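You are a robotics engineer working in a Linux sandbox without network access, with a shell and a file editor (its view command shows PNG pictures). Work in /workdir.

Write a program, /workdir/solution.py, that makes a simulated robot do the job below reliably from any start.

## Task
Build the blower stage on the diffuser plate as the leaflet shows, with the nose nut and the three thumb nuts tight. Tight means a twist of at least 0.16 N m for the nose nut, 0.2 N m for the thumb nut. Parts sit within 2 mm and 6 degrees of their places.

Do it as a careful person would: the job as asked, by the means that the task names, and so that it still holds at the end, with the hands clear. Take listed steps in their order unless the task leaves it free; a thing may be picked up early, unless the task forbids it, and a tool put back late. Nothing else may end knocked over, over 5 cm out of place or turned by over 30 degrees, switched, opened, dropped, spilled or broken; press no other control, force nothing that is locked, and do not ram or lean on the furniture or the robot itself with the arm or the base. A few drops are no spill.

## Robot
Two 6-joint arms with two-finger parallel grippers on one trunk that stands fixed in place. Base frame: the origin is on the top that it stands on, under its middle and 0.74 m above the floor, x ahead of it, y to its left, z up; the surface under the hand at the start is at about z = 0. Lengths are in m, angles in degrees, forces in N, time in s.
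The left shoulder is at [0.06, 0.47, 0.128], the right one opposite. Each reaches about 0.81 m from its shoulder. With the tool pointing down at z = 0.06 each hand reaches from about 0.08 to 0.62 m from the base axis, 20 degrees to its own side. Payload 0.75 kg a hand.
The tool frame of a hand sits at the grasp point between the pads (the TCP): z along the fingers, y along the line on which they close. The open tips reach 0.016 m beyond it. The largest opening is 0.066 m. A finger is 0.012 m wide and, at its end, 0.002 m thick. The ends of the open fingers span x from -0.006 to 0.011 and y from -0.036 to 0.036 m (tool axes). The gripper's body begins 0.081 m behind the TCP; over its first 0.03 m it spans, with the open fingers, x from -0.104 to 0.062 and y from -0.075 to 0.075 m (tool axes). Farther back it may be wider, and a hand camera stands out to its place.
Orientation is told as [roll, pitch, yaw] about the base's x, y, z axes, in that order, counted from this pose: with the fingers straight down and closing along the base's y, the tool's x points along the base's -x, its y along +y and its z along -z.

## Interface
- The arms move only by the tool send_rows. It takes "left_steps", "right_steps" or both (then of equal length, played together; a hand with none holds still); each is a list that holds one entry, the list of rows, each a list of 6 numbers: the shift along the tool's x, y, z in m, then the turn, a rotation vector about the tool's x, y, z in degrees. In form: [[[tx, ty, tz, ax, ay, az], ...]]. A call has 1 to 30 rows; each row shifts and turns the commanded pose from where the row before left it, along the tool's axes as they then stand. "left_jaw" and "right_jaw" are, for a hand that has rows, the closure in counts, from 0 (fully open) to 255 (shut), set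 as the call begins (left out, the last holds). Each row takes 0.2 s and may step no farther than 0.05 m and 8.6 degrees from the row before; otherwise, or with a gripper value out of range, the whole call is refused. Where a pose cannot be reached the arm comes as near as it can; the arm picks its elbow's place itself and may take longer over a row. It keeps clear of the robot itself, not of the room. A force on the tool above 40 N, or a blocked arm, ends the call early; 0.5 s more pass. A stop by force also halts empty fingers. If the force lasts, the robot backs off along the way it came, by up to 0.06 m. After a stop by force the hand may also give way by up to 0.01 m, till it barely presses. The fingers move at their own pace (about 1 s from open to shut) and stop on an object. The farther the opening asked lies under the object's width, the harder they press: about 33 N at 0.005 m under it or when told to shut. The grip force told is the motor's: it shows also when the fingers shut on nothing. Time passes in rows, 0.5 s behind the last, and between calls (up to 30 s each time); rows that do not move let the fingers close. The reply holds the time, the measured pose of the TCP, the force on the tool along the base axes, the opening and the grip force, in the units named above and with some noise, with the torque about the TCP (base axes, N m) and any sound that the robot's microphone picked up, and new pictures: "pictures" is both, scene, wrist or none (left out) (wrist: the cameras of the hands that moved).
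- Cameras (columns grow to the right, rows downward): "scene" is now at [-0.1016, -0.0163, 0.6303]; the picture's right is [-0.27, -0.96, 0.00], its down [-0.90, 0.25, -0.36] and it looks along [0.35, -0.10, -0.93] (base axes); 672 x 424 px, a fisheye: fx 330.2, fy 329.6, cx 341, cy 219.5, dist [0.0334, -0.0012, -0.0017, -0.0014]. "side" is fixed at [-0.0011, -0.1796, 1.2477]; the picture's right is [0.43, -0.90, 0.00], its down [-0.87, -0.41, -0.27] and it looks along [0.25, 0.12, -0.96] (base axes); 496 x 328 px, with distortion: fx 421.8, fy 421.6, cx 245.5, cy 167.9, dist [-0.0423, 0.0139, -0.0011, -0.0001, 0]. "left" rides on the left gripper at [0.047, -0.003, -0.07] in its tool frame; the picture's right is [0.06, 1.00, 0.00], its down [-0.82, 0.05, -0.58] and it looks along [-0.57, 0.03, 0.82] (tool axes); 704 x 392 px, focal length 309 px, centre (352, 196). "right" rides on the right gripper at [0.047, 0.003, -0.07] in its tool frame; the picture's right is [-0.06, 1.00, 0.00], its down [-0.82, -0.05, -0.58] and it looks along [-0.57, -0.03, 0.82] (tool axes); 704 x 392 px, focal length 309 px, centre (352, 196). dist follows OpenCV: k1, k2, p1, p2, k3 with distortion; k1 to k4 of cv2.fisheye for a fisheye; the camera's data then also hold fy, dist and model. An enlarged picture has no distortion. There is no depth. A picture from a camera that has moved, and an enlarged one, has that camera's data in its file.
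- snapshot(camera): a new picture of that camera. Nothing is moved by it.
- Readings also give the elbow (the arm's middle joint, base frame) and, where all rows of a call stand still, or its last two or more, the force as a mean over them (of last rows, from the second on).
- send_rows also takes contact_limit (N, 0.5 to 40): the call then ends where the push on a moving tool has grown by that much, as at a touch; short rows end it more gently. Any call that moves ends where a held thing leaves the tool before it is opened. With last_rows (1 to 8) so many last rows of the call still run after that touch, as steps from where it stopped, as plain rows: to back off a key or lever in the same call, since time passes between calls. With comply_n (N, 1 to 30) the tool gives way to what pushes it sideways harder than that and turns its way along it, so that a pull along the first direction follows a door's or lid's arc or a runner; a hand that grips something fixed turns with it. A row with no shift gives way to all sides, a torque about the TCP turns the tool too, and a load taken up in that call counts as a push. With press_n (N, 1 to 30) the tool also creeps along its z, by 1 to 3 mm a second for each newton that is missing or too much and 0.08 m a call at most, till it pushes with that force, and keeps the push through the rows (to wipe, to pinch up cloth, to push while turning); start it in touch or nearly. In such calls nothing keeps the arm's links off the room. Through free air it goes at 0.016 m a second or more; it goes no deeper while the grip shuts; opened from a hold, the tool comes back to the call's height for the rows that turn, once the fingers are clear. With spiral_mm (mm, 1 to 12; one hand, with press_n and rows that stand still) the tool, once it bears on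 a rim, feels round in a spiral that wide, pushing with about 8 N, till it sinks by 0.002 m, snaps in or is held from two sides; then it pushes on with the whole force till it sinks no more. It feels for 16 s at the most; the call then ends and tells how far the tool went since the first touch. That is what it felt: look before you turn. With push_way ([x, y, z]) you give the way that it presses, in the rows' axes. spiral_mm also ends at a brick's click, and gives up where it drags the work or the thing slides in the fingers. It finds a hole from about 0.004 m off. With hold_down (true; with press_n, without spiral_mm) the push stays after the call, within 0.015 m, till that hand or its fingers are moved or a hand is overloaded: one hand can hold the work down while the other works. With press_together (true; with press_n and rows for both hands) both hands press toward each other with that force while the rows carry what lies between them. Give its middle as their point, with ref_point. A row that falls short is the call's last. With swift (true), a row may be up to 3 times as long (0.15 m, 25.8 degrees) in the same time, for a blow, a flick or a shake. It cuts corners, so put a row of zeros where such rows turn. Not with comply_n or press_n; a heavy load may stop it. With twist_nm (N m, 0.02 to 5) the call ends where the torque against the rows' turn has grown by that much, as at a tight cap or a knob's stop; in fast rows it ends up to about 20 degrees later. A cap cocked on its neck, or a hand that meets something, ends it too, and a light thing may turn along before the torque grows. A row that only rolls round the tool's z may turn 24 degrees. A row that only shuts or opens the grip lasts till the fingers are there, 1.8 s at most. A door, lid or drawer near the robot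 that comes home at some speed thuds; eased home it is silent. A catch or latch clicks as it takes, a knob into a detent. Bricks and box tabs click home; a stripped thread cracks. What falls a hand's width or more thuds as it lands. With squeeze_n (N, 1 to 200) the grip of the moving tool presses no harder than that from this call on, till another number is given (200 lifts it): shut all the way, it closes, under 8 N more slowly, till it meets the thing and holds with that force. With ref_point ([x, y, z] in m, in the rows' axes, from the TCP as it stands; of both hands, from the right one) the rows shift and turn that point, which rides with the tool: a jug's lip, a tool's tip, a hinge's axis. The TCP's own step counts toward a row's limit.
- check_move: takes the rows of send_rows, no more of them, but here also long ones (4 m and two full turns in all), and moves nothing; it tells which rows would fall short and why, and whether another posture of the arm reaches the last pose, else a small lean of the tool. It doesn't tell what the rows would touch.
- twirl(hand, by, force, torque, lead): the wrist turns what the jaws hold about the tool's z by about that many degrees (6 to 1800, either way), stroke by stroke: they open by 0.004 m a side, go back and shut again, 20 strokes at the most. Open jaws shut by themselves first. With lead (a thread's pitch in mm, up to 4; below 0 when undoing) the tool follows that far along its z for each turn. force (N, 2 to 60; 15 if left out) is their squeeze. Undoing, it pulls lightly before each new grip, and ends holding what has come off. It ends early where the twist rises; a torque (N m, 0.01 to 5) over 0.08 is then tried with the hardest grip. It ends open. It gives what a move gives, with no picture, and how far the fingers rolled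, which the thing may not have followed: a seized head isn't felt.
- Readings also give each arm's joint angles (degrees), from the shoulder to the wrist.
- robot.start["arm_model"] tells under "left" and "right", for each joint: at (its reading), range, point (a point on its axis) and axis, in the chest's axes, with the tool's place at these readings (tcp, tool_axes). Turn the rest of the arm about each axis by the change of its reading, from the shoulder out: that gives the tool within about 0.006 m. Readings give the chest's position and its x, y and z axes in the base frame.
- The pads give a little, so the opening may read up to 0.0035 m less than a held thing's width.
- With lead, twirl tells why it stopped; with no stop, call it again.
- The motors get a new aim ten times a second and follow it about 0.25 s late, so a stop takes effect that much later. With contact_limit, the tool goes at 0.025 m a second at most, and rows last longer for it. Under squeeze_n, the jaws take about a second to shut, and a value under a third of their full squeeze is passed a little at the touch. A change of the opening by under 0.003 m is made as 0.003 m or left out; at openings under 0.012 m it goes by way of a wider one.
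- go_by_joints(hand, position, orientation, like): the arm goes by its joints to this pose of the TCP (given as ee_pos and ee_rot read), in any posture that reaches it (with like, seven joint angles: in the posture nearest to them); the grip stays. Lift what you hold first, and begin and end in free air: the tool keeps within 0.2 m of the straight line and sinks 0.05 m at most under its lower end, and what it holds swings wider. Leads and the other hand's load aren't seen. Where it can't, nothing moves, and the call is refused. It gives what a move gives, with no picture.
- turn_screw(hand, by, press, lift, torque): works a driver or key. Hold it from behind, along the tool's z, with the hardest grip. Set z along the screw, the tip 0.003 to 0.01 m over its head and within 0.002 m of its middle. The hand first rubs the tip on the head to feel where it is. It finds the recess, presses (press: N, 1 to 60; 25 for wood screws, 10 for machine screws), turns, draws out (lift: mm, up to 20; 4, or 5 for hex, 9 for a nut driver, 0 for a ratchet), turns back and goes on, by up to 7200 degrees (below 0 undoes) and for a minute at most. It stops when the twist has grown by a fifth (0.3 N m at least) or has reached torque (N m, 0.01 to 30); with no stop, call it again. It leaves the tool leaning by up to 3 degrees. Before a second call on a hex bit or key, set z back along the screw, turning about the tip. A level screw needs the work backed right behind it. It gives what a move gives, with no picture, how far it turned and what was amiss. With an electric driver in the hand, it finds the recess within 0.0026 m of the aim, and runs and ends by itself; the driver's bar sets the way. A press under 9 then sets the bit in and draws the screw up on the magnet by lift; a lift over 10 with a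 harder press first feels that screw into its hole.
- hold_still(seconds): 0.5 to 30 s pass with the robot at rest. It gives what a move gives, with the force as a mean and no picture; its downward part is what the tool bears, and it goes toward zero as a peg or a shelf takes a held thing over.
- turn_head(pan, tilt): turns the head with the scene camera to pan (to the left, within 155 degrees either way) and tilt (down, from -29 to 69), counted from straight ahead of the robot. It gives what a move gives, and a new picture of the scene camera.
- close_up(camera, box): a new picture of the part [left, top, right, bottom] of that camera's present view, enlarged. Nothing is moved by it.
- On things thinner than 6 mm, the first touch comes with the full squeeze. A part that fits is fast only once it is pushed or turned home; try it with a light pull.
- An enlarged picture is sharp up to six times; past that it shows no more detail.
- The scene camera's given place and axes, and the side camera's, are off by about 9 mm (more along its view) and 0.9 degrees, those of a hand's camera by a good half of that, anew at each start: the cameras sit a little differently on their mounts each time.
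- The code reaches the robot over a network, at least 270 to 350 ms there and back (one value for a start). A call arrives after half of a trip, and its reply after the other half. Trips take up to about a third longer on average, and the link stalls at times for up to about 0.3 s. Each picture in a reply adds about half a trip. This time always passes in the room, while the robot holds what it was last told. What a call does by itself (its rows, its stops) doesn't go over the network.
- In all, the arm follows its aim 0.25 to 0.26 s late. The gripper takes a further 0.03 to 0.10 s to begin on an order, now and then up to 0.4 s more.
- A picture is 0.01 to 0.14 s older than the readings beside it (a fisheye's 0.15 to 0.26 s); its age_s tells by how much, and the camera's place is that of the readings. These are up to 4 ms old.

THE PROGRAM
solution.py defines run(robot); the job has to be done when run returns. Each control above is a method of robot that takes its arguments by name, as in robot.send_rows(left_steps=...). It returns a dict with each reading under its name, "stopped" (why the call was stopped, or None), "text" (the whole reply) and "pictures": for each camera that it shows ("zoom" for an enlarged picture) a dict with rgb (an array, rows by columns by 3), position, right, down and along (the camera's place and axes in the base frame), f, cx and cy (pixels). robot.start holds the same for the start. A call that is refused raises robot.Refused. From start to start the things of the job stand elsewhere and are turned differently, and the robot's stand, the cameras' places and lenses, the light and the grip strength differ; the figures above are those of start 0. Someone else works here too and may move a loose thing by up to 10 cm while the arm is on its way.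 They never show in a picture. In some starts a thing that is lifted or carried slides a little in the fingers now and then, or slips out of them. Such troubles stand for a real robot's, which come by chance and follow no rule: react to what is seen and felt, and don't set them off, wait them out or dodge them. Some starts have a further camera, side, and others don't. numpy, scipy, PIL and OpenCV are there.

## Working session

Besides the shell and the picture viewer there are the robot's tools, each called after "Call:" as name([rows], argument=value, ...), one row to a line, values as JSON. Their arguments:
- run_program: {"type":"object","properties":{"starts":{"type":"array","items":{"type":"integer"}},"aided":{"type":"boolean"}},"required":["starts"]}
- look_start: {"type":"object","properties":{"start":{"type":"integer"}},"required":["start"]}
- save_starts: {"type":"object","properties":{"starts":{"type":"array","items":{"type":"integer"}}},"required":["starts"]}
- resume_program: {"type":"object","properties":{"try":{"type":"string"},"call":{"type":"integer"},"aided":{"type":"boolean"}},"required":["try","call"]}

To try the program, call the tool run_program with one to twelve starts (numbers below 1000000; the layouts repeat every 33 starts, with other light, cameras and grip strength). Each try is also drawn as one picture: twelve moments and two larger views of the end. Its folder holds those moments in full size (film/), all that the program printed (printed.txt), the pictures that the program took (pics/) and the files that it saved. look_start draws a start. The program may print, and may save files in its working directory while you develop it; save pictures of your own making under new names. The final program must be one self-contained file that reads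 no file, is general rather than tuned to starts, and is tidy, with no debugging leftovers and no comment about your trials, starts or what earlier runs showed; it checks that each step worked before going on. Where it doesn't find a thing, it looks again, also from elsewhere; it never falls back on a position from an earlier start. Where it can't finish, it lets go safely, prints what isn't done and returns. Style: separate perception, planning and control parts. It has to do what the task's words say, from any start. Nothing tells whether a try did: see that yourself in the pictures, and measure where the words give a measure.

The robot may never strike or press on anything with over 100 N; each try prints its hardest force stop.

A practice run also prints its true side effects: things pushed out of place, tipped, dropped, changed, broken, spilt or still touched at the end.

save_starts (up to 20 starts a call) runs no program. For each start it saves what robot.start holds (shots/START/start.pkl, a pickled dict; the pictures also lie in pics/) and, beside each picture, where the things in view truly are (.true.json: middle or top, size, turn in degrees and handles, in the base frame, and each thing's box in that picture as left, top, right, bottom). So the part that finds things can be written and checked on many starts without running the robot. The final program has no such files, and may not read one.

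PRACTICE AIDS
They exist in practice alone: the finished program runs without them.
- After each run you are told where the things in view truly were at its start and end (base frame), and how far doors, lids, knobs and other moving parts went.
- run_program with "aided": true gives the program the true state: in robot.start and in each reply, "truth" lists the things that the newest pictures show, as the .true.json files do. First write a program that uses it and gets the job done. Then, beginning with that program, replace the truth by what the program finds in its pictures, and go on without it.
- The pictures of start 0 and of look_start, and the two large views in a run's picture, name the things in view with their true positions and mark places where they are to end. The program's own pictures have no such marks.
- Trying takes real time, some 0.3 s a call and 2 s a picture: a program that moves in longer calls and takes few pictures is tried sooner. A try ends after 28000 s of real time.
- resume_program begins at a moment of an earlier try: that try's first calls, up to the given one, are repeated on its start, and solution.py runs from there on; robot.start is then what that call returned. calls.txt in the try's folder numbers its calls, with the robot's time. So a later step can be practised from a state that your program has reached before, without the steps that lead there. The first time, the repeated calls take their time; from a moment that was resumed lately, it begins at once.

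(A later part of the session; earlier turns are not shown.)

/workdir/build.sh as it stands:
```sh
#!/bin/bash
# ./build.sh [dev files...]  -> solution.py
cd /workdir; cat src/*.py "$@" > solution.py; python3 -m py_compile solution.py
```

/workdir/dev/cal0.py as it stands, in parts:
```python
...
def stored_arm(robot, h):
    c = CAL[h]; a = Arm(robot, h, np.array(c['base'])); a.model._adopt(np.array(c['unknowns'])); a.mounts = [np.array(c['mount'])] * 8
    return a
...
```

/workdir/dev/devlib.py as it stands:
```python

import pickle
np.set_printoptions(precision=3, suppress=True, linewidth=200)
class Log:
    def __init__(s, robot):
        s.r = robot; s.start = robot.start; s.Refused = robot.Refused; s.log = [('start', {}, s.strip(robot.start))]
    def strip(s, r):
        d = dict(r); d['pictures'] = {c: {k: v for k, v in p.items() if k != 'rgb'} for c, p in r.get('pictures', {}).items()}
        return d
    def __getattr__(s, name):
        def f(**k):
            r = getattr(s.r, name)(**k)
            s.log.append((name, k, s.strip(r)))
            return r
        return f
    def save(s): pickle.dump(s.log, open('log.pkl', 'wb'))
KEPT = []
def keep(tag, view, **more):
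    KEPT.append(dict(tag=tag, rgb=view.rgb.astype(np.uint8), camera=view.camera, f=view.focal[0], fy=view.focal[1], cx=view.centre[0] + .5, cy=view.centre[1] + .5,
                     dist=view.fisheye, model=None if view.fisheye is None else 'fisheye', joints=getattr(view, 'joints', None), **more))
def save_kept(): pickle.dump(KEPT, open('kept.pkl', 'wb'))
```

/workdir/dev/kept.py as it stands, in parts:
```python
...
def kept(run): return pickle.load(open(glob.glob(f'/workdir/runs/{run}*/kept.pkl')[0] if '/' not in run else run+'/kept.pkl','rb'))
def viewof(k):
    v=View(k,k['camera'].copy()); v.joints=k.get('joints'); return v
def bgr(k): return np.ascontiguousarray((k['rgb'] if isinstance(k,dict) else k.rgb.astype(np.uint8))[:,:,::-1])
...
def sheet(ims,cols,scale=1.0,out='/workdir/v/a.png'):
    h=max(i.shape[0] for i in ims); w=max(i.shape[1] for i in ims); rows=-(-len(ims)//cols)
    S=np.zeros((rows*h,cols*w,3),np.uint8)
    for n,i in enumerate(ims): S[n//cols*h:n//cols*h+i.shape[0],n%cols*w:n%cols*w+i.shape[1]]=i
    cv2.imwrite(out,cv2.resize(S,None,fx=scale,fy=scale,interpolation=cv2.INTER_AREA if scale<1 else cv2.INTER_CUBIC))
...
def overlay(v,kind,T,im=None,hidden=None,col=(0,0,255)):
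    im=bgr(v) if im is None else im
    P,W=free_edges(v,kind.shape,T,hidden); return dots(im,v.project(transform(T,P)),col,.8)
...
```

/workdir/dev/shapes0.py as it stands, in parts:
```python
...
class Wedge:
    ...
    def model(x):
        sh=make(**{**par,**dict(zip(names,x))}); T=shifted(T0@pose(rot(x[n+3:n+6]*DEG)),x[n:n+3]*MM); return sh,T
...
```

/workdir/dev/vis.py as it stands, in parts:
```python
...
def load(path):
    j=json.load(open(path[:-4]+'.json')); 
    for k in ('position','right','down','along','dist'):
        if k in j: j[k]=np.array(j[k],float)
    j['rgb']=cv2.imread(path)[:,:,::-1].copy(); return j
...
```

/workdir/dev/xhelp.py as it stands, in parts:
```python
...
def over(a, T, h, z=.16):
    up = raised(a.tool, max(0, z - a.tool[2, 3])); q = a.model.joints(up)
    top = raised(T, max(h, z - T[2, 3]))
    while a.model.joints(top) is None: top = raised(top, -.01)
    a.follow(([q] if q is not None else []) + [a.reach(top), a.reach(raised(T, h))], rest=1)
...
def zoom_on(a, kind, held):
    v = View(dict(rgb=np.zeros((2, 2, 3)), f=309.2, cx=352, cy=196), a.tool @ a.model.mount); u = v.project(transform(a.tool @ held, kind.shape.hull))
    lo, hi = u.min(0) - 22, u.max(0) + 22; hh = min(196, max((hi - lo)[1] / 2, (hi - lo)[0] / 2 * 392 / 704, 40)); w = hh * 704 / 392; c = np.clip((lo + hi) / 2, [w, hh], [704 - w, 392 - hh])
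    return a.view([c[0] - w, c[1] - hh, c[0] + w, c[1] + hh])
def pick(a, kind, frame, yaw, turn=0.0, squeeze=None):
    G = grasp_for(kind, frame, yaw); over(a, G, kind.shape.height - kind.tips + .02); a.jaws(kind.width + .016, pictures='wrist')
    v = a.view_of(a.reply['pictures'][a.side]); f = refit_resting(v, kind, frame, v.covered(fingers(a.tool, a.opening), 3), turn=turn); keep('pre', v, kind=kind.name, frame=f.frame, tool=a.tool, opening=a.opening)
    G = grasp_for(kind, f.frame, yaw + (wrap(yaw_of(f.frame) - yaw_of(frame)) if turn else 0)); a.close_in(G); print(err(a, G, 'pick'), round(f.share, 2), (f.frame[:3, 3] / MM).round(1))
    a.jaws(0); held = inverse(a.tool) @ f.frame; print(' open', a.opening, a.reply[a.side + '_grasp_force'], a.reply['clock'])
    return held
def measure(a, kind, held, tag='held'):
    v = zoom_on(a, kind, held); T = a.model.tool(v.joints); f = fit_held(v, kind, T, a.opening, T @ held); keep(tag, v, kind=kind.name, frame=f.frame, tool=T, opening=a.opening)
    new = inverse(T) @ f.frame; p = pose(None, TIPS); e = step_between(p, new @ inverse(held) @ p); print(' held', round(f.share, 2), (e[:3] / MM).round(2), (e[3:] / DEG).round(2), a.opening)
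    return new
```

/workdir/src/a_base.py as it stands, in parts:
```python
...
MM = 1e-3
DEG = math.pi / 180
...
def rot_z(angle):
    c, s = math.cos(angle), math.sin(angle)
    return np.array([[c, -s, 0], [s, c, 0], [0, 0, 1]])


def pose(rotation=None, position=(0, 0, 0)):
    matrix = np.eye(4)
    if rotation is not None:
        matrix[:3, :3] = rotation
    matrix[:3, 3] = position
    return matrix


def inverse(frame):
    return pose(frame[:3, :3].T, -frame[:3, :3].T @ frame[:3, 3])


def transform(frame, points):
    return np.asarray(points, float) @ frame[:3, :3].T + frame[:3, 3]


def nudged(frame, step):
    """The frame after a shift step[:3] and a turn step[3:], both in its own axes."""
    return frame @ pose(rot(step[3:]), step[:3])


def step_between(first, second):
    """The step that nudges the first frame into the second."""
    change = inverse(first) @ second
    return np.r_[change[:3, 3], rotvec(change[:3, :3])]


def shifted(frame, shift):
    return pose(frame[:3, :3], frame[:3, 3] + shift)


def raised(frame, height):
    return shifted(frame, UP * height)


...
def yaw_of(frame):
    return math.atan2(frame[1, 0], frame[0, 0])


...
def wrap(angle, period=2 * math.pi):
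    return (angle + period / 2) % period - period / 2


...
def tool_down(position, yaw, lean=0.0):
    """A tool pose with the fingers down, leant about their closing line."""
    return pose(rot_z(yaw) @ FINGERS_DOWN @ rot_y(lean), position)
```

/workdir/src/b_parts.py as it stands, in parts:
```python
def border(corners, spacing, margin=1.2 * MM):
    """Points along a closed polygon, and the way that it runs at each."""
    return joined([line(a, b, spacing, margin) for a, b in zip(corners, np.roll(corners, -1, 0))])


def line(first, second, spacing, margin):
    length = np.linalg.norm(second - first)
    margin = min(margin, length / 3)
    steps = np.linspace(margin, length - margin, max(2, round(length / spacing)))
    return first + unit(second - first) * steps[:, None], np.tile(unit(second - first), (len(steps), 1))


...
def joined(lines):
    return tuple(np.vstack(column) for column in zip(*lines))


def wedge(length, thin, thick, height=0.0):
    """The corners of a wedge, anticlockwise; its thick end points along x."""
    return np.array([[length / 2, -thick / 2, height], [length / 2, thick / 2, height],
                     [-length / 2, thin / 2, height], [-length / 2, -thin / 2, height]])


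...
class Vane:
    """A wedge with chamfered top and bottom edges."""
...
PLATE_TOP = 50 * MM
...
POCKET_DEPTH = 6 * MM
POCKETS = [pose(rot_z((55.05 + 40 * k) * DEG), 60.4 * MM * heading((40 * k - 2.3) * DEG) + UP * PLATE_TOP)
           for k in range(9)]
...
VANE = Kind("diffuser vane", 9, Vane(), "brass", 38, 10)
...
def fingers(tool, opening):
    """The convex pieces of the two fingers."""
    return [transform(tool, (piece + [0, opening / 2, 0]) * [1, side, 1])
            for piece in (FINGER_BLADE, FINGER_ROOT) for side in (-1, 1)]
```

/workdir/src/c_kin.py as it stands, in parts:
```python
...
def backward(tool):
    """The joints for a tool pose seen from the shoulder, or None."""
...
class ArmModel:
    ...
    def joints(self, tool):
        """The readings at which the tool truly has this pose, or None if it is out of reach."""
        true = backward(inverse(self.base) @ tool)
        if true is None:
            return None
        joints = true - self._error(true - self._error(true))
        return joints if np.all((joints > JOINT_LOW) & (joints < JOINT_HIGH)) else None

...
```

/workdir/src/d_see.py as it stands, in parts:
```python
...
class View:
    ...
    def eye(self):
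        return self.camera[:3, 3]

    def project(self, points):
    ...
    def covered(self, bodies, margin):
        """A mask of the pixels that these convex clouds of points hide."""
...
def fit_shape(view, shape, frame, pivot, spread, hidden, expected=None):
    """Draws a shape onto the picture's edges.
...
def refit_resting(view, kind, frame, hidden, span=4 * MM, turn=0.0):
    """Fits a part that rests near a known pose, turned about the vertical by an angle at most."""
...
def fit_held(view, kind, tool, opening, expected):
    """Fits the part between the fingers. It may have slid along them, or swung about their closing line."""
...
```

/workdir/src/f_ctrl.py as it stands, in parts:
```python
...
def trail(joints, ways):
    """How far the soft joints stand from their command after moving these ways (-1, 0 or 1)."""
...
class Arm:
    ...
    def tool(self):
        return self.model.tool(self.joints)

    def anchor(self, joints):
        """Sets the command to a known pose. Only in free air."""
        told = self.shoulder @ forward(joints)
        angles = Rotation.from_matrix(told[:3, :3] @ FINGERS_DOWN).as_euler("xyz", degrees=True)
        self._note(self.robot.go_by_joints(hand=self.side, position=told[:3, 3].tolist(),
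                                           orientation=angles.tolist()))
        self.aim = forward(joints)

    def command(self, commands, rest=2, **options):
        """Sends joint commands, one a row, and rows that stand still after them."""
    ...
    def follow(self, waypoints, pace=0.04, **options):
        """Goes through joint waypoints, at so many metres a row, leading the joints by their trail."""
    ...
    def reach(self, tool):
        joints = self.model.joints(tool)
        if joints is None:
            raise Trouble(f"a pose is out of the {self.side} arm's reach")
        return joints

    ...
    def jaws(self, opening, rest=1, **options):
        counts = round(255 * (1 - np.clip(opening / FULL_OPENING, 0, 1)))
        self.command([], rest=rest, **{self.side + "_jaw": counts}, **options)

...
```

```bash
cd /workdir && cat > dev/xins.py <<'EOF'

def solve_wrist(a, held, goal, wrist=True):
    """joints (shoulder + wrist changed) that bring the held part's origin to goal."""
    q = a.joints.copy(); idx = [1, 3, 4, 5] if wrist else [1]
    def miss(q):
        P = a.model.tool(q) @ held
        return np.r_[P[:3, 3] - goal[:3, 3], wrap(yaw_of(P) - yaw_of(goal)) * .02]
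    for _ in range(3):
        e = miss(q); J = np.stack([(miss(q + np.eye(6)[j] * 1e-5) - e) / 1e-5 for j in idx], 1)
        q[idx] -= np.linalg.solve(J, e) if wrist else e[2] / J[2]
    return q, miss(q)
def centred(q): return q - trail(q, np.zeros(6))
SH = np.eye(6)[1]
def arm_length(a): return np.linalg.norm((a.tool[:3, 3] - a.model.base[:3, 3])[:2])
def hover(a, G, gap):
    q = a.reach(G); L = np.linalg.norm((G[:3, 3] - a.model.base[:3, 3])[:2])
    a.follow([q - SH * (gap + .014) / L], rest=1)
    c = centred(a.joints); t = q[1] - gap / L; c1 = c.copy(); c[1] = a.joints[1]; c1[1] = t - .2 * DEG
    a.command([c + (c1 - c) * s for s in (.3, .7, 1)], rest=0)
    return (a.joints - backward(a.aim))[1]
def line_up(a, held, goal, tol=.13 * DEG):
    c = centred(a.joints); lead = np.full(6, .12 * DEG); tols = tol * np.array([9, 9, 9, 1, 1, 4])
    for n in range(12):
        t, _ = solve_wrist(a, held, goal); e = (t - a.joints); e[:3] = 0; off = abs(e) > tols
        if not off.any(): break
        c[3:] = np.where(off, t + np.sign(e) * lead, a.joints)[3:]; before = a.joints
        a.command([c], rest=0)
        lead = np.where(off & (abs(a.joints - before) < .1 * DEG), lead + .08 * DEG, .12 * DEG)
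    return n, solve_wrist(a, held, goal, False)[1]
def sink(a, held, goal, edge, rows=2):
    t, _ = solve_wrist(a, held, goal, False); c = centred(a.joints); c0 = c.copy(); c0[1] = a.joints[1] - edge; c[1] = t[1] - edge
    a.command([c0 + (c - c0) * (i + 1) / rows for i in range(rows)], rest=0)
def rise(a, h):
    c = centred(a.joints); c1 = c.copy(); c1[1] = a.joints[1] - h / arm_length(a) - trail(a.joints, -np.ones(6))[1]
    a.command([c + (c1 - c) * s for s in (.4, .7, 1)], rest=0)
EOF
cat > dev/e9.py <<'EOF'

def main(robot):
    a = stored_arm(robot, 'right'); robot.go_by_joints(hand='left', position=[0.25, .5, 0.25], orientation=[0, 0, 0])
    a.anchor(backward(inverse(a.shoulder) @ tool_down([0.25, -.2, 0.22], 0)))
    VANE.tips = 9 * MM
    F = pose(rot_z(149 * DEG), [-.1463, -.0711, 0]); held = pick(a, VANE, F, 59 * DEG, 5 * DEG)
    a.follow([a.reach(raised(a.tool, .03))]); held = measure(a, VANE, held)
    over(a, POCKETS[6] @ inverse(held), .03); held = measure(a, VANE, held)
    for k, dx, dy in [(6, 0, 0), (7, 0, 0), (5, 0, 0), (8, 0, 0), (0, 0, 0), (6, 0, .6), (6, 0, -.6), (7, .7, 0), (7, -.7, 0), (6, 0, 1), (6, 0, -1), (7, 1.2, 0), (7, -1.2, 0), (6, 0, 1.5), (6, 0, -1.5)]:
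        P = POCKETS[k]; goal = P @ pose(None, [dx * MM, dy * MM, -1 * MM])
        a.follow([a.reach(raised(goal @ inverse(held), .03))], rest=0)
        edge = hover(a, goal @ inverse(held), .007); z0 = (a.tool @ held)[2, 3] - PLATE_TOP
        n, e = line_up(a, held, goal); e = (e[:3] + goal[:3, 3] - P[:3, 3]) @ P[:3, :3]; z1 = (a.tool @ held)[2, 3] - PLATE_TOP
        def rel(): return (step_between(P, a.tool @ held)[:3] / MM).round(1)
        sink(a, held, raised(P, -4 * MM), edge); r1 = rel(); o1 = edge - (a.joints - backward(a.aim))[1]
        r2 = o2 = 0
        if r1[2] > -2.5: c = backward(a.aim); a.command([c + SH * .3 * DEG], rest=0); r2 = rel(); o2 = edge - (a.joints - backward(a.aim))[1]
        print(k, (dx, dy), f'edge {edge / DEG:.2f} z {z0 / MM:.1f} {z1 / MM:.1f} n {n} aim', (e[:2] / MM).round(2), 'got', r1, f'{o1 / DEG:.2f}', r2, f'{o2 / DEG:.2f}', end='')
        rise(a, .02); held = measure(a, VANE, held)
    P = POCKETS[6]; goal = raised(P, -MM); edge = hover(a, goal @ inverse(held), .007); line_up(a, held, goal); sink(a, held, raised(P, -3 * MM), edge); print(rel())
    a.jaws(.048); rise(a, .025); S = raised(P, -POCKET_DEPTH); v = zoom_on(a, VANE, inverse(a.tool) @ S)
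    f = fit_shape(v, VANE.shape, S, S, [MM, MM, 3 * MM, 4 * DEG, 4 * DEG, 2 * DEG], v.covered(fingers(a.tool, a.opening), 5)); keep('after', v, kind=VANE.name, frame=f.frame, tool=a.tool, opening=a.opening)
    print('seat', f.share, step_between(S, f.frame) / ([MM] * 3 + [DEG] * 3))
EOF
./build.sh dev/devlib.py dev/cal0.py dev/xhelp.py dev/xins.py dev/e9.py
```

```text
(no output)
```

Call:
run_program(starts=[0])

```text
start 0: the program crashed; ended at 41 s after 28 calls; force stops 0; side effects: stage vane1 is still touched; picture: runs/015_start0/film.png
truly, at the start (base frame, m): diffuser vane middle [0.275, 0.259, 0.011], turned 97.0 degrees; diffuser vane middle [0.163, -0.071, 0.011], turned 149.0 degrees; diffuser vane middle [0.205, 0.182, 0.011], turned 92.0 degrees; diffuser vane middle [0.257, 0.445, 0.011], turned -103.0 degrees; diffuser vane middle [0.059, 0.068, 0.011], turned -85.0 degrees; diffuser vane middle [0.218, 0.232, 0.011], turned -6.0 degrees; diffuser vane middle [0.209, 0.397, 0.011], turned 137.0 degrees; diffuser vane middle [0.436, -0.143, 0.011], turned -77.0 degrees; diffuser vane middle [0.086, 0.226, 0.011], turned -164.0 degrees; shaft collar middle [0.102, 0.343, 0.005], turned -175.0 degrees; labyrinth seal middle [0.381, 0.28, 0.006], turned 106.0 degrees; stage impeller middle [0.505, 0.375, 0.023], turned 130.0 degrees; inlet shroud middle [0.397, -0.417, 0.023], turned -137.0 degrees; spacer sleeve middle [0.158, -0.174, 0.008], turned 70.0 degrees; spacer sleeve middle [0.087, -0.3, 0.008], turned -27.0 degrees; spacer sleeve middle [0.45, -0.068, 0.008], turned -170.0 degrees
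truly, at the end (base frame, m): diffuser vane middle [0.275, 0.259, 0.011], turned 97.0 degrees; diffuser vane middle [0.278, -0.049, 0.072], turned -65.0 degrees; diffuser vane middle [0.205, 0.182, 0.011], turned 92.0 degrees; diffuser vane middle [0.257, 0.445, 0.011], turned -103.0 degrees; diffuser vane middle [0.059, 0.068, 0.011], turned -85.0 degrees; diffuser vane middle [0.218, 0.232, 0.011], turned -6.0 degrees; diffuser vane middle [0.209, 0.397, 0.011], turned 137.0 degrees; diffuser vane middle [0.086, 0.226, 0.011], turned -164.0 degrees; shaft collar middle [0.102, 0.343, 0.005], turned -175.0 degrees; labyrinth seal middle [0.381, 0.28, 0.006], turned 106.0 degrees; stage impeller middle [0.505, 0.375, 0.023], turned 130.0 degrees; inlet shroud middle [0.397, -0.417, 0.023], turned -137.0 degrees; spacer sleeve middle [0.158, -0.174, 0.008], turned 70.0 degrees; spacer sleeve middle [0.087, -0.3, 0.008], turned -27.0 degrees; nose nut middle [0.316, 0.308, 0.011], turned -64.0 degrees; thumb nut middle [0.228, -0.45, 0.008], turned -140.0 degrees
pick e=[-0.3  -0.25  0.48] [-0.    0.15  0.05] 0.72 [-146.1  -70.8   -0.2]
 open 0.037 32.8 15.6
 held 0.74 [-0.46 -0.02  0.  ] [ 0.43 -0.64  0.31] 0.037
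 held 0.79 [-0.04  0.    0.04] [ 0.1  -0.11  0.13] 0.037
6 (0, 0) edge 0.17 z 4.9 5.4 n 8 aim [-0.2  0.3] got [ 0.   0.8 -1.7] 0.31 [ 0.5  0.8 -5.9] 0.09 held 0.8 [ 0.16 -0.08 -0.22] [0.08 0.18 0.07] 0.037
Traceback (most recent call last):
  File "solution.py", line 861, in run
    try: main(robot)
         ~~~~^^^^^^^
  File "solution.py", line 933, in main
    a.follow([a.reach(raised(goal @ inverse(held), .03))], rest=0)
              ~~~~~~~^^^^^^^^^^^^^^^^^^^^^^^^^^^^^^^^^^^
  File "solution.py", line 781, in reach
    raise Trouble(f"a pose is out of the {self.side} arm's reach")
<run_path>.Trouble: a pose is out of the right arm's reach
```

```bash
cd /workdir && python3 - <<'EOF'
s=open('dev/e9.py').read()
s=s.replace("[(6, 0, 0), (7, 0, 0), (5, 0, 0), (8, 0, 0), (0, 0, 0), (6, 0, .6), (6, 0, -.6), (7, .7, 0), (7, -.7, 0), (6, 0, 1), (6, 0, -1), (7, 1.2, 0), (7, -1.2, 0), (6, 0, 1.5), (6, 0, -1.5)]",
"[(6, 0, 0), (5, 0, 0), (4, 0, 0), (3, 0, 0), (5, 0, 0), (6, 0, .6), (6, 0, -.6), (5, .7, 0), (5, -.7, 0), (6, 0, 1), (6, 0, -1), (5, 1.2, 0), (5, -1.2, 0), (6, 0, 1.5), (6, 0, -1.5)]")
s=s.replace("        a.follow([a.reach(raised(goal @ inverse(held), .03))], rest=0)","        if a.model.joints(raised(goal @ inverse(held), .03)) is None: continue\n        a.follow([a.reach(raised(goal @ inverse(held), .03))], rest=0)")
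open('dev/e9.py','w').write(s)
EOF
./build.sh dev/devlib.py dev/cal0.py dev/xhelp.py dev/xins.py dev/e9.py
```

```text
(no output)
```

Call:
run_program(starts=[0])

```text
start 0: the program ran to its end; ended at 200 s after 161 calls; force stops 0; side effects: none; picture: runs/016_start0/film.png
truly, at the start (base frame, m): diffuser vane middle [0.275, 0.259, 0.011], turned 97.0 degrees; diffuser vane middle [0.163, -0.071, 0.011], turned 149.0 degrees; diffuser vane middle [0.205, 0.182, 0.011], turned 92.0 degrees; diffuser vane middle [0.257, 0.445, 0.011], turned -103.0 degrees; diffuser vane middle [0.059, 0.068, 0.011], turned -85.0 degrees; diffuser vane middle [0.218, 0.232, 0.011], turned -6.0 degrees; diffuser vane middle [0.209, 0.397, 0.011], turned 137.0 degrees; diffuser vane middle [0.436, -0.143, 0.011], turned -77.0 degrees; diffuser vane middle [0.086, 0.226, 0.011], turned -164.0 degrees; shaft collar middle [0.102, 0.343, 0.005], turned -175.0 degrees; labyrinth seal middle [0.381, 0.28, 0.006], turned 106.0 degrees; stage impeller middle [0.505, 0.375, 0.023], turned 130.0 degrees; inlet shroud middle [0.397, -0.417, 0.023], turned -137.0 degrees; spacer sleeve middle [0.158, -0.174, 0.008], turned 70.0 degrees; spacer sleeve middle [0.087, -0.3, 0.008], turned -27.0 degrees; spacer sleeve middle [0.45, -0.068, 0.008], turned -170.0 degrees
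truly, at the end (base frame, m): diffuser vane middle [0.275, 0.259, 0.011], turned 97.0 degrees; diffuser vane middle [0.278, -0.051, 0.055], turned -65.0 degrees; diffuser vane middle [0.205, 0.182, 0.011], turned 92.0 degrees; diffuser vane middle [0.257, 0.445, 0.011], turned -103.0 degrees; diffuser vane middle [0.059, 0.068, 0.011], turned -85.0 degrees; diffuser vane middle [0.218, 0.232, 0.011], turned -6.0 degrees; diffuser vane middle [0.209, 0.397, 0.011], turned 137.0 degrees; diffuser vane middle [0.086, 0.226, 0.011], turned -164.0 degrees; shaft collar middle [0.102, 0.343, 0.005], turned -175.0 degrees; labyrinth seal middle [0.381, 0.28, 0.006], turned 106.0 degrees; stage impeller middle [0.505, 0.375, 0.023], turned 130.0 degrees; inlet shroud middle [0.397, -0.417, 0.023], turned -137.0 degrees; spacer sleeve middle [0.158, -0.174, 0.008], turned 70.0 degrees; spacer sleeve middle [0.087, -0.3, 0.008], turned -27.0 degrees; nose nut middle [0.316, 0.308, 0.011], turned -64.0 degrees; thumb nut middle [0.228, -0.45, 0.008], turned -140.0 degrees
.2  -70.7   -0.2]
 open 0.037 32.8 15.6
 held 0.73 [ 0.31 -0.13 -1.58] [ 0.4  -1.13  0.18] 0.037
 held 0.8 [ 0.11 -0.06 -0.28] [ 0.08 -0.32  0.14] 0.037
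6 (0, 0) edge 0.16 z 5.8 5.2 n 3 aim [-0.1  -0.52] got [-0.4  0.   1.7] 0.65 [-0.5  0.2  1.7] 0.92 held 0.79 [ 0.02 -0.04 -0.11] [-0.08 -0.01 -0.15] 0.037
5 (0, 0) edge 0.15 z 4.9 4.2 n 1 aim [-0.02  0.1 ] got [-0.4  1.2 -3.8] 0.02 0 0.00 held 0.79 [ 0.01 -0.01  0.06] [-0.07  0.15 -0.08] 0.037
4 (0, 0) edge 0.45 z 2.7 2.8 n 2 aim [0.01 0.48] got [-0.1  0.8 -1.9] 0.23 [-0.3  1.2 -4.2] 0.26 held 0.76 [ 0.13 -0.03 -0.24] [-0.02 -0.14 -0.03] 0.037
3 (0, 0) edge 0.45 z 4.2 4.5 n 3 aim [0.04 0.02] got [-0.2  0.8 -3.8] -0.01 0 0.00 held 0.73 [-0.01 -0.01  0.04] [-0.05  0.06 -0.01] 0.037
5 (0, 0) edge 0.23 z 6.3 6.3 n 0 aim [ 0.14 -0.23] got [-0.3 -0.4  2. ] 0.72 [-0.4 -0.4  2. ] 0.99 held 0.8 [-0.08  0.06  0.09] [ 0.1  -0.13  0.19] 0.037
6 (0, 0.6) edge 0.17 z 5.5 5.3 n 1 aim [0.2  0.61] got [0.3 1.5 0.9] 0.63 [ 0.3  1.6 -3.4] 0.38 held 0.79 [ 0.1  -0.04 -0.06] [0.1  0.22 0.11] 0.037
6 (0, -0.6) edge 0.13 z 5.7 5.6 n 1 aim [ 0.41 -0.47] got [-0.1  0.   1.8] 0.74 [-0.2  0.1  1.7] 0.98 held 0.81 [-0.09  0.    0.06] [-0.05 -0.06 -0.17] 0.037
5 (0.7, 0) edge 0.31 z 5.9 5.7 n 2 aim [ 1.16 -0.03] got [0.3 0.1 1.6] 0.63 [0.2 0.2 1.6] 0.90 held 0.8 [-0.02  0.   -0.03] [ 0.06 -0.08 -0.01] 0.037
5 (-0.7, 0) edge 0.27 z 4.1 4.1 n 3 aim [-0.65  0.35] got [-0.4  1.3 -4. ] -0.05 0 0.00 held 0.79 [ 0.01 -0.01  0.01] [-0.1   0.11 -0.09] 0.037
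6 (0, 1) edge 0.14 z 4.5 4.6 n 5 aim [0.27 0.85] got [ 0.4  1.5 -1.5] 0.28 [ 0.3  1.6 -4.1] 0.24 held 0.8 [ 0.12 -0.03 -0.17] [0.12 0.05 0.2 ] 0.037
6 (0, -1) edge 0.21 z 6.1 6.9 n 7 aim [-0.28 -1.11] got [-0.5 -0.7  1.8] 0.73 [-0.6 -0.6  1.8] 1.01 held 0.78 [-0.09  0.03  0.03] [ 0.07 -0.16 -0.08] 0.037
5 (1.2, 0) edge 0.36 z 4.6 5.1 n 3 aim [1.48 0.15] got [0.8 0.2 1.8] 0.69 [0.7 0.1 1.8] 0.97 held 0.8 [ 0.03  0.02 -0.11] [ 0.12 -0.13  0.12] 0.037
5 (-1.2, 0) edge 0.16 z 5.5 5.8 n 3 aim [-0.84 -0.02] got [-1.5 -0.   1.9] 0.69 [-1.6  0.   1.9] 0.96 held 0.8 [-0.01  0.   -0.08] [-0.02 -0.08 -0.02] 0.037
6 (0, 1.5) edge 0.16 z 6.3 6.3 n 0 aim [0.44 1.35] got [ 0.1  1.8 -2.3] 0.15 [ 0.2  1.6 -3.7] 0.30 held 0.79 [ 0.13 -0.05 -0.14] [0.09 0.14 0.12] 0.037
6 (0, -1.5) edge 0.21 z 5.7 5.9 n 2 aim [-0.26 -1.79] got [-0.4 -1.   1.9] 0.65 [-0.5 -0.9  1.9] 0.93 held 0.8 [-0.11  0.02  0.08] [-0.02 -0.15 -0.12] 0.037
[ 0.2  1.6 -1.6]
seat 0.45390070921985815 [ 0.096 -0.379 -0.977 -0.165 -0.498  0.146]
```

```bash
cd /workdir && cat > /tmp/an.py <<'EOF'
exec(open('/workdir/dev/kept.py').read())
K=kept('016'); print([k['tag'] for k in K])
ims=[]
for k in (K[2],K[4],K[-1]):
    v=viewof(k); T=k['tool']
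    print(v.size, v.focal, (inverse(T)@k['frame'])[:3,3]/MM)
    ims.append(overlay(v,VANE,k['frame']))
    if k['tag']!='after': ims.append(overlay(v,VANE,shifted(k['frame'],T[:3,:3]@np.array([-1.25,0,1.8])*MM),col=(0,255,0)))
ims.append(bgr(K[2]))
sheet(ims,2,1.0)
EOF
python3 /tmp/an.py
```

```text
['pre', 'held', 'held', 'held', 'held', 'held', 'held', 'held', 'held', 'held', 'held', 'held', 'held', 'held', 'held', 'held', 'held', 'held', 'after']
[704 392] [1099.4 1099.4] [ 4.249 -0.005 21.666]
[704 392] [1099.4 1099.4] [ 4.291 -0.038 21.611]
[704 392] [1303.3 1303.3] [-1.995  2.409 49.489]
```

View /workdir/v/a.png

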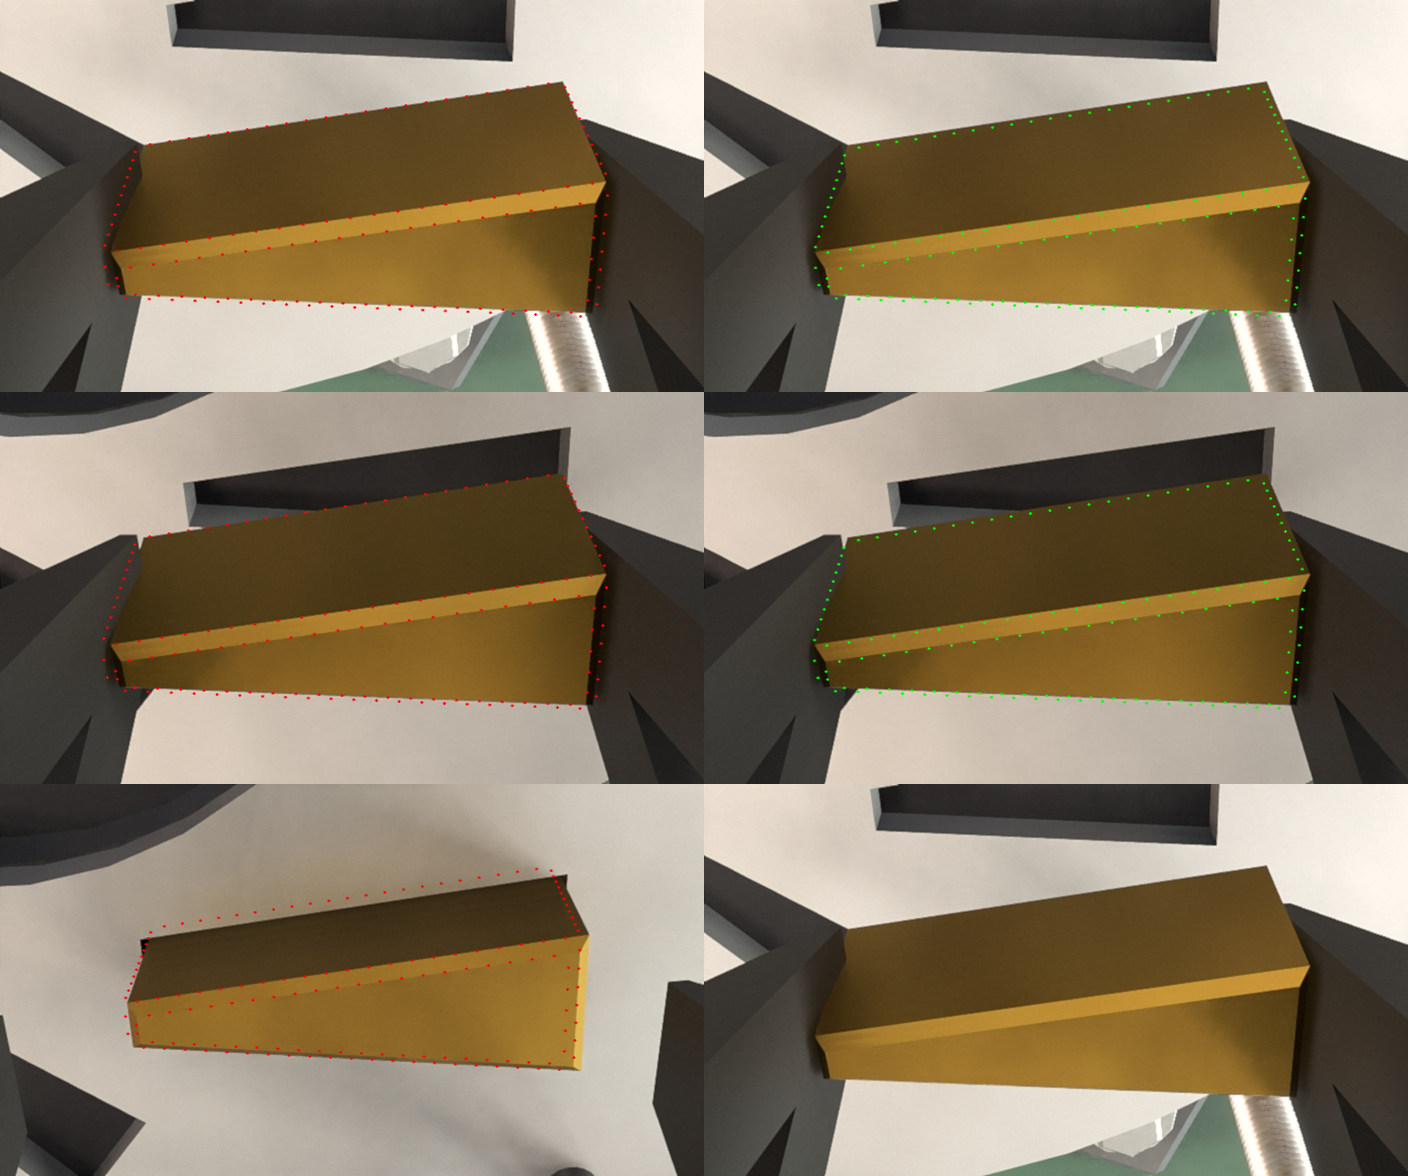

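```bash
cd /workdir && cat > /tmp/an.py <<'EOF'
exec(open('/workdir/dev/kept.py').read())
K=kept('016')
def mk(L,t0,t1,H,c):
    s=Vane(); inner, outer = np.array([L-2*c, t0-1.8*c, t1-2.2*c]) * MM, np.array([L,t0,t1]) * MM
    rings = [wedge(*inner), wedge(*outer, c*MM), wedge(*outer, (H-c) * MM), wedge(*inner, H * MM)]
    s.lines = joined([border(corners, 1.8 * MM) for corners in rings] + [line(a, b, 1.8 * MM, 1.2 * MM) for a, b in zip(rings[1], rings[2])])
    s.hull = np.vstack(rings); s.faces = ConvexHull(s.hull).equations; return s
ims=[]
for p in [(38,4,12,21,1),(38,4,12,22,1),(38,4,12,22,.8),(38,4,12,22,.9),(38,4,12,22,1.2)]:
    VANE.shape=mk(*p); out=[]
    for k in K[2:8]:
        v=viewof(k); T=k['tool']; f=fit_held(v,VANE,T,k['opening'],shifted(k['frame'],T[:3,:3]@np.array([-1.25,0,1.8])*MM))
        out.append(np.r_[f.share,step_between(k['frame'],f.frame)/([MM]*3+[DEG]*3),f.sigma[:3]/MM])
    print(p,np.mean(out,0).round(2),np.std(out,0).round(2)[1:4])
    if p[3]==22 and p[4] in (1,.8): ims.append(overlay(v,VANE,f.frame))
sheet(ims,2,1.0)
EOF
python3 /tmp/an.py
```

```text
(38, 4, 12, 21, 1) [ 0.78  0.02 -0.02 -0.06  0.04 -0.08  0.04  0.29  0.12  0.56] [0.01 0.01 0.04]
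(38, 4, 12, 22, 1) [ 0.76  0.23 -0.56 -1.22 -1.1  -0.01  0.01  0.29  0.12  0.56] [0.01 0.02 0.05]
(38, 4, 12, 22, 0.8) [ 0.61  0.13 -1.11 -2.24 -1.39 -0.06  0.    0.6   0.43  1.11] [0.04 0.02 0.05]
(38, 4, 12, 22, 0.9) [ 0.62  0.34 -0.8  -1.71 -1.16 -0.15  0.06  0.23  0.12  0.45] [0.08 0.15 0.39]
(38, 4, 12, 22, 1.2) [ 0.64  0.1  -0.48 -1.25 -0.7  -0.04  0.02  0.34  0.17  0.65] [0.16 0.51 1.23]
```

View /workdir/v/a.png

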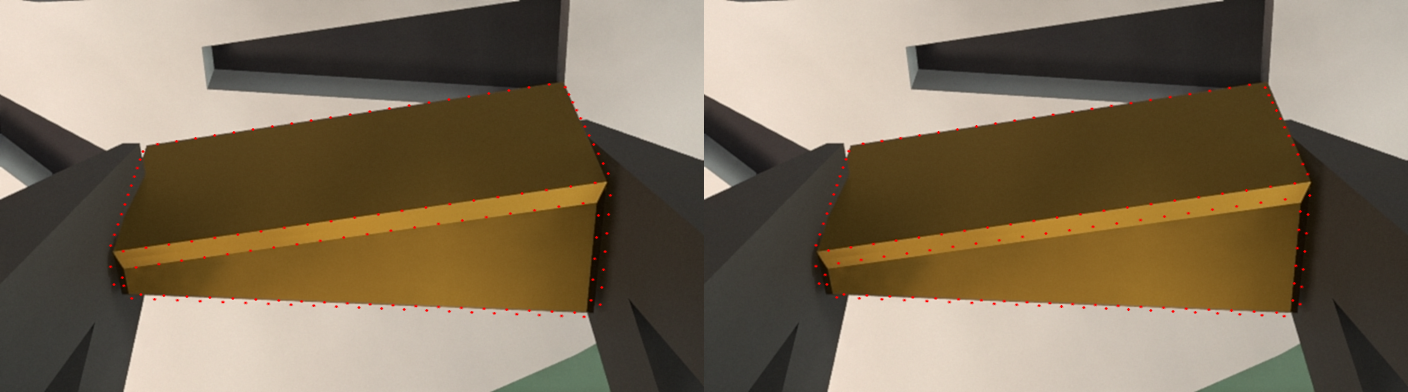

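```bash
cd /workdir && cat > /tmp/an.py <<'EOF'
exec(open('/workdir/dev/kept.py').read())
K=kept('016')
k=K[4]; v=viewof(k); T=k['tool']; F=shifted(k['frame'],T[:3,:3]@np.array([-1.25,0,1.8])*MM)
im=bgr(k); big=cv2.resize(np.hstack([im[120:330,90:190],im[70:330,530:630][:210],im[70:330,530:630][-210:]]),None,fx=4,fy=4,interpolation=cv2.INTER_CUBIC)
big=np.clip(big*1.0,0,255); big=(255*(big/255)**.6).astype(np.uint8)
ka=K[-1]; ia=bgr(ka); b2=cv2.resize(np.hstack([ia[130:290,110:210],ia[70:230,520:620],ia[140:300,520:620]]),None,fx=4,fy=4,interpolation=cv2.INTER_CUBIC); b2=(255*(b2/255)**.6).astype(np.uint8)
cv2.imwrite('v/a.png',np.vstack([big,b2]))
EOF
python3 /tmp/an.py
```

```text
(no output)
```

View /workdir/v/a.png

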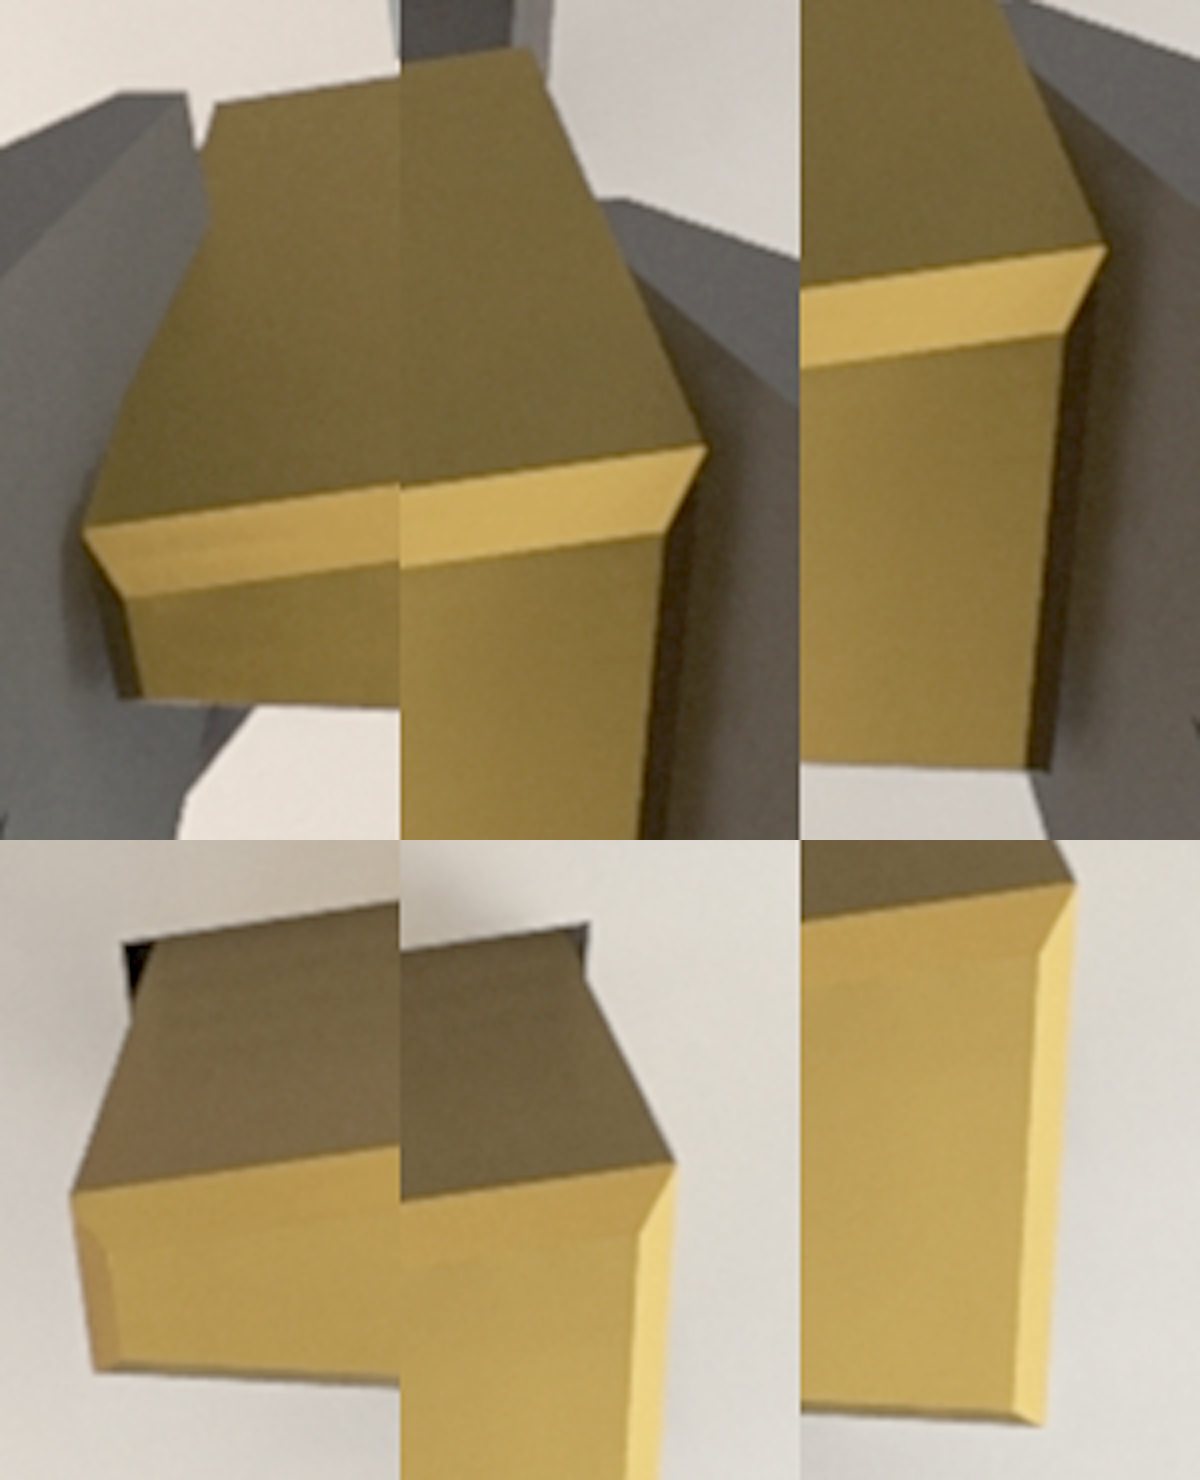

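```bash
cd /workdir && cat > /tmp/an.py <<'EOF'
exec(open('/workdir/dev/kept.py').read())
K=kept('016')
k=K[4]; v=viewof(k); T=k['tool']; F=shifted(k['frame'],T[:3,:3]@np.array([-1.25,0,1.8])*MM)
va=viewof(K[-1]); S=raised(POCKETS[6],-POCKET_DEPTH)
A=np.array([(143.6,145.4),(110.6,251.6),(121.4,269.6),(125.4,294.1),(562.1,81.4),(606.4,181.6),(595.9,202.9),(586.4,312.1)])
B=np.array([(127.6,218.4),(136.4,232.9),(139.4,259.6),(133.4,262.4),(589.1,150.4),(579.6,167.6),(573.1,282.4),(580.4,285.9)])
def res(p):
    L,t0,t1,Li,i0,i1,zb,zs,H=p[:9]
    PA=np.array([(-L/2,t0/2,zb),(-L/2,t0/2,zs),(-Li/2,i0/2,H),(-Li/2,-i0/2,H),(L/2,t1/2,zb),(L/2,t1/2,zs),(Li/2,i1/2,H),(Li/2,-i1/2,H)])*MM
    PB=np.array([(-L/2,t0/2,zs),(-Li/2,i0/2,H),(-Li/2,-i0/2,H),(-L/2,-t0/2,zs),(L/2,t1/2,zs),(Li/2,i1/2,H),(Li/2,-i1/2,H),(L/2,-t1/2,zs)])*MM
    u=np.array([MM]*3+[DEG]*3)
    return np.r_[(v.project(transform(nudged(F,p[9:15]*u),PA))-A).ravel()/.5,(va.project(transform(nudged(S,p[15:21]*u),PB))-B).ravel()/.5,p[9:15]/[.5,.3,.2,1,1,1],p[15:21]/[.4,.4,.3,.3,.3,.5]]
r=least_squares(res,np.r_[38,4,12,36,2.2,9.8,1,21,22,np.zeros(12)]); print(r.x.round(2)); print(r.fun.round(1)); print(np.sqrt(np.diag(np.linalg.inv(r.jac.T@r.jac))).round(2))
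EOF
python3 /tmp/an.py
```

```text
[38.29  4.04 12.1  36.55  2.36 10.07  0.56 19.36 20.66  0.33  0.23  0.07  0.93 -0.09 -0.07  0.45 -0.27 -0.16 -0.09  0.01 -0.05]
[-0.1 -0.6  0.4  0.7 -0.8 -0.6  1.   0.5  0.2  0.5 -1.2 -0.2  1.2 -1.1 -0.7  0.9 -1.1 -0.1  0.3  0.7  1.1 -0.8 -0.8  0.1 -0.7 -0.4  0.5  1.3  0.4 -0.8  0.3  0.   0.7  0.8  0.4  0.9 -0.1 -0.1  1.1
 -0.7 -0.5 -0.3  0.  -0.1]
[0.19 0.06 0.09 0.19 0.05 0.07 0.53 0.46 0.45 0.03 0.23 0.17 0.24 0.11 0.09 0.07 0.23 0.2  0.28 0.24 0.11]
```

```bash
cd /workdir && cat > /tmp/an.py <<'EOF'
exec(open('/workdir/dev/kept.py').read())
K=kept('016')
def mk(Li,i0,i1,c,H=21):
    s=Vane(); inner, outer = np.array([Li,i0,i1]) * MM, np.array([38,4,12]) * MM
    rings = [wedge(*inner), wedge(*outer, c*MM), wedge(*outer, (H-c) * MM), wedge(*inner, H * MM)]
    s.lines = joined([border(corners, 1.8 * MM) for corners in rings] + [line(a, b, 1.8 * MM, 1.2 * MM) for a, b in zip(rings[1], rings[2])])
    s.hull = np.vstack(rings); s.faces = ConvexHull(s.hull).equations; return s
ims=[]
K9=[k for k in kept('009') if k['tag']=='vane']
for p in [(36.3,2.35,10,1.2),(36.3,2.35,10,1.3),(36.3,2.45,10.1,1.2),(36.4,2.4,10.1,1.2),(36.3,2.35,10,1.2,22)]:
    VANE.shape=mk(*p); out=[]
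    for k in K[2:8]:
        v=viewof(k); T=k['tool']; f=fit_held(v,VANE,T,k['opening'],k['frame'])
        out.append(np.r_[f.share,step_between(k['frame'],f.frame)/([MM]*3+[DEG]*3),f.sigma[:3]/MM])
    print(p,np.mean(out,0).round(2),np.std(out,0).round(2)[1:4])
    if len(ims)<1: ims.append(overlay(v,VANE,f.frame))
    k=K[0]; v=viewof(k); f=refit_resting(v,VANE,k['frame'],None); print('   pre',round(f.share,2),f.frame[:3,3]/MM)
    k=K[-1]; v=viewof(k); S=raised(POCKETS[6],-POCKET_DEPTH); f=fit_shape(v, VANE.shape, S, S, [MM, MM, 3 * MM, 4 * DEG, 4 * DEG, 2 * DEG],None); print('   seat',round(f.share,2),step_between(S,f.frame)/([MM]*3+[DEG]*3))
    if len(ims)<2: ims.append(overlay(v,VANE,f.frame))
sheet(ims,2,1.0)
import json; print([ (t['name'],t.get('size')) for t in json.load(open(glob.glob('shots/0/pics/*scene.true.json')[0]))][:20] if True else '')
EOF
python3 /tmp/an.py
```

```text
(36.3, 2.35, 10, 1.2) [ 0.98  0.24 -0.42 -1.36  1.11 -0.31  0.18  0.24  0.12  0.48] [0.01 0.02 0.05]
   pre 0.9 [-146.264  -70.725   -0.256]
   seat 0.59 [-0.023  0.431  0.065  1.172 -0.62   0.207]
(36.3, 2.35, 10, 1.3) [ 0.99  0.21 -0.35 -1.32  1.32 -0.32  0.16  0.22  0.11  0.45] [0.01 0.01 0.03]
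   pre 0.95 [-146.268  -70.753   -0.222]
   seat 0.58 [-0.117  0.064 -0.173  0.477 -0.074 -0.023]
(36.3, 2.45, 10.1, 1.2) [ 0.94  0.28 -0.49 -1.52  1.14 -0.37  0.21  0.21  0.11  0.43] [0.02 0.02 0.06]
   pre 0.93 [-146.265  -70.73    -0.259]
   seat 0.56 [-0.152  0.051 -0.299  0.473  0.071 -0.086]
(36.4, 2.4, 10.1, 1.2) [ 0.95  0.27 -0.48 -1.5   1.16 -0.33  0.2   0.22  0.11  0.44] [0.02 0.02 0.06]
   pre 0.93 [-146.27   -70.718   -0.268]
   seat 0.58 [-0.127  0.237 -0.124  0.806 -0.136  0.006]
(36.3, 2.35, 10, 1.2, 22) [ 0.85  0.4  -0.87 -2.27 -0.26  0.02 -0.02  0.27  0.12  0.56] [0.01 0.02 0.05]
   pre 0.69 [-146.237  -70.69    -0.782]
   seat 0.45 [ 0.289  0.451  0.761 -0.604 -0.464  0.059]Traceback (most recent call last):
  File "/tmp/an.py", line 21, in <module>
    import json; print([ (t['name'],t.get('size')) for t in json.load(open(glob.glob('shots/0/pics/*scene.true.json')[0]))][:20] if True else '')
                          ~^^^^^^^^
TypeError: string indices must be integers, not 'str'
```

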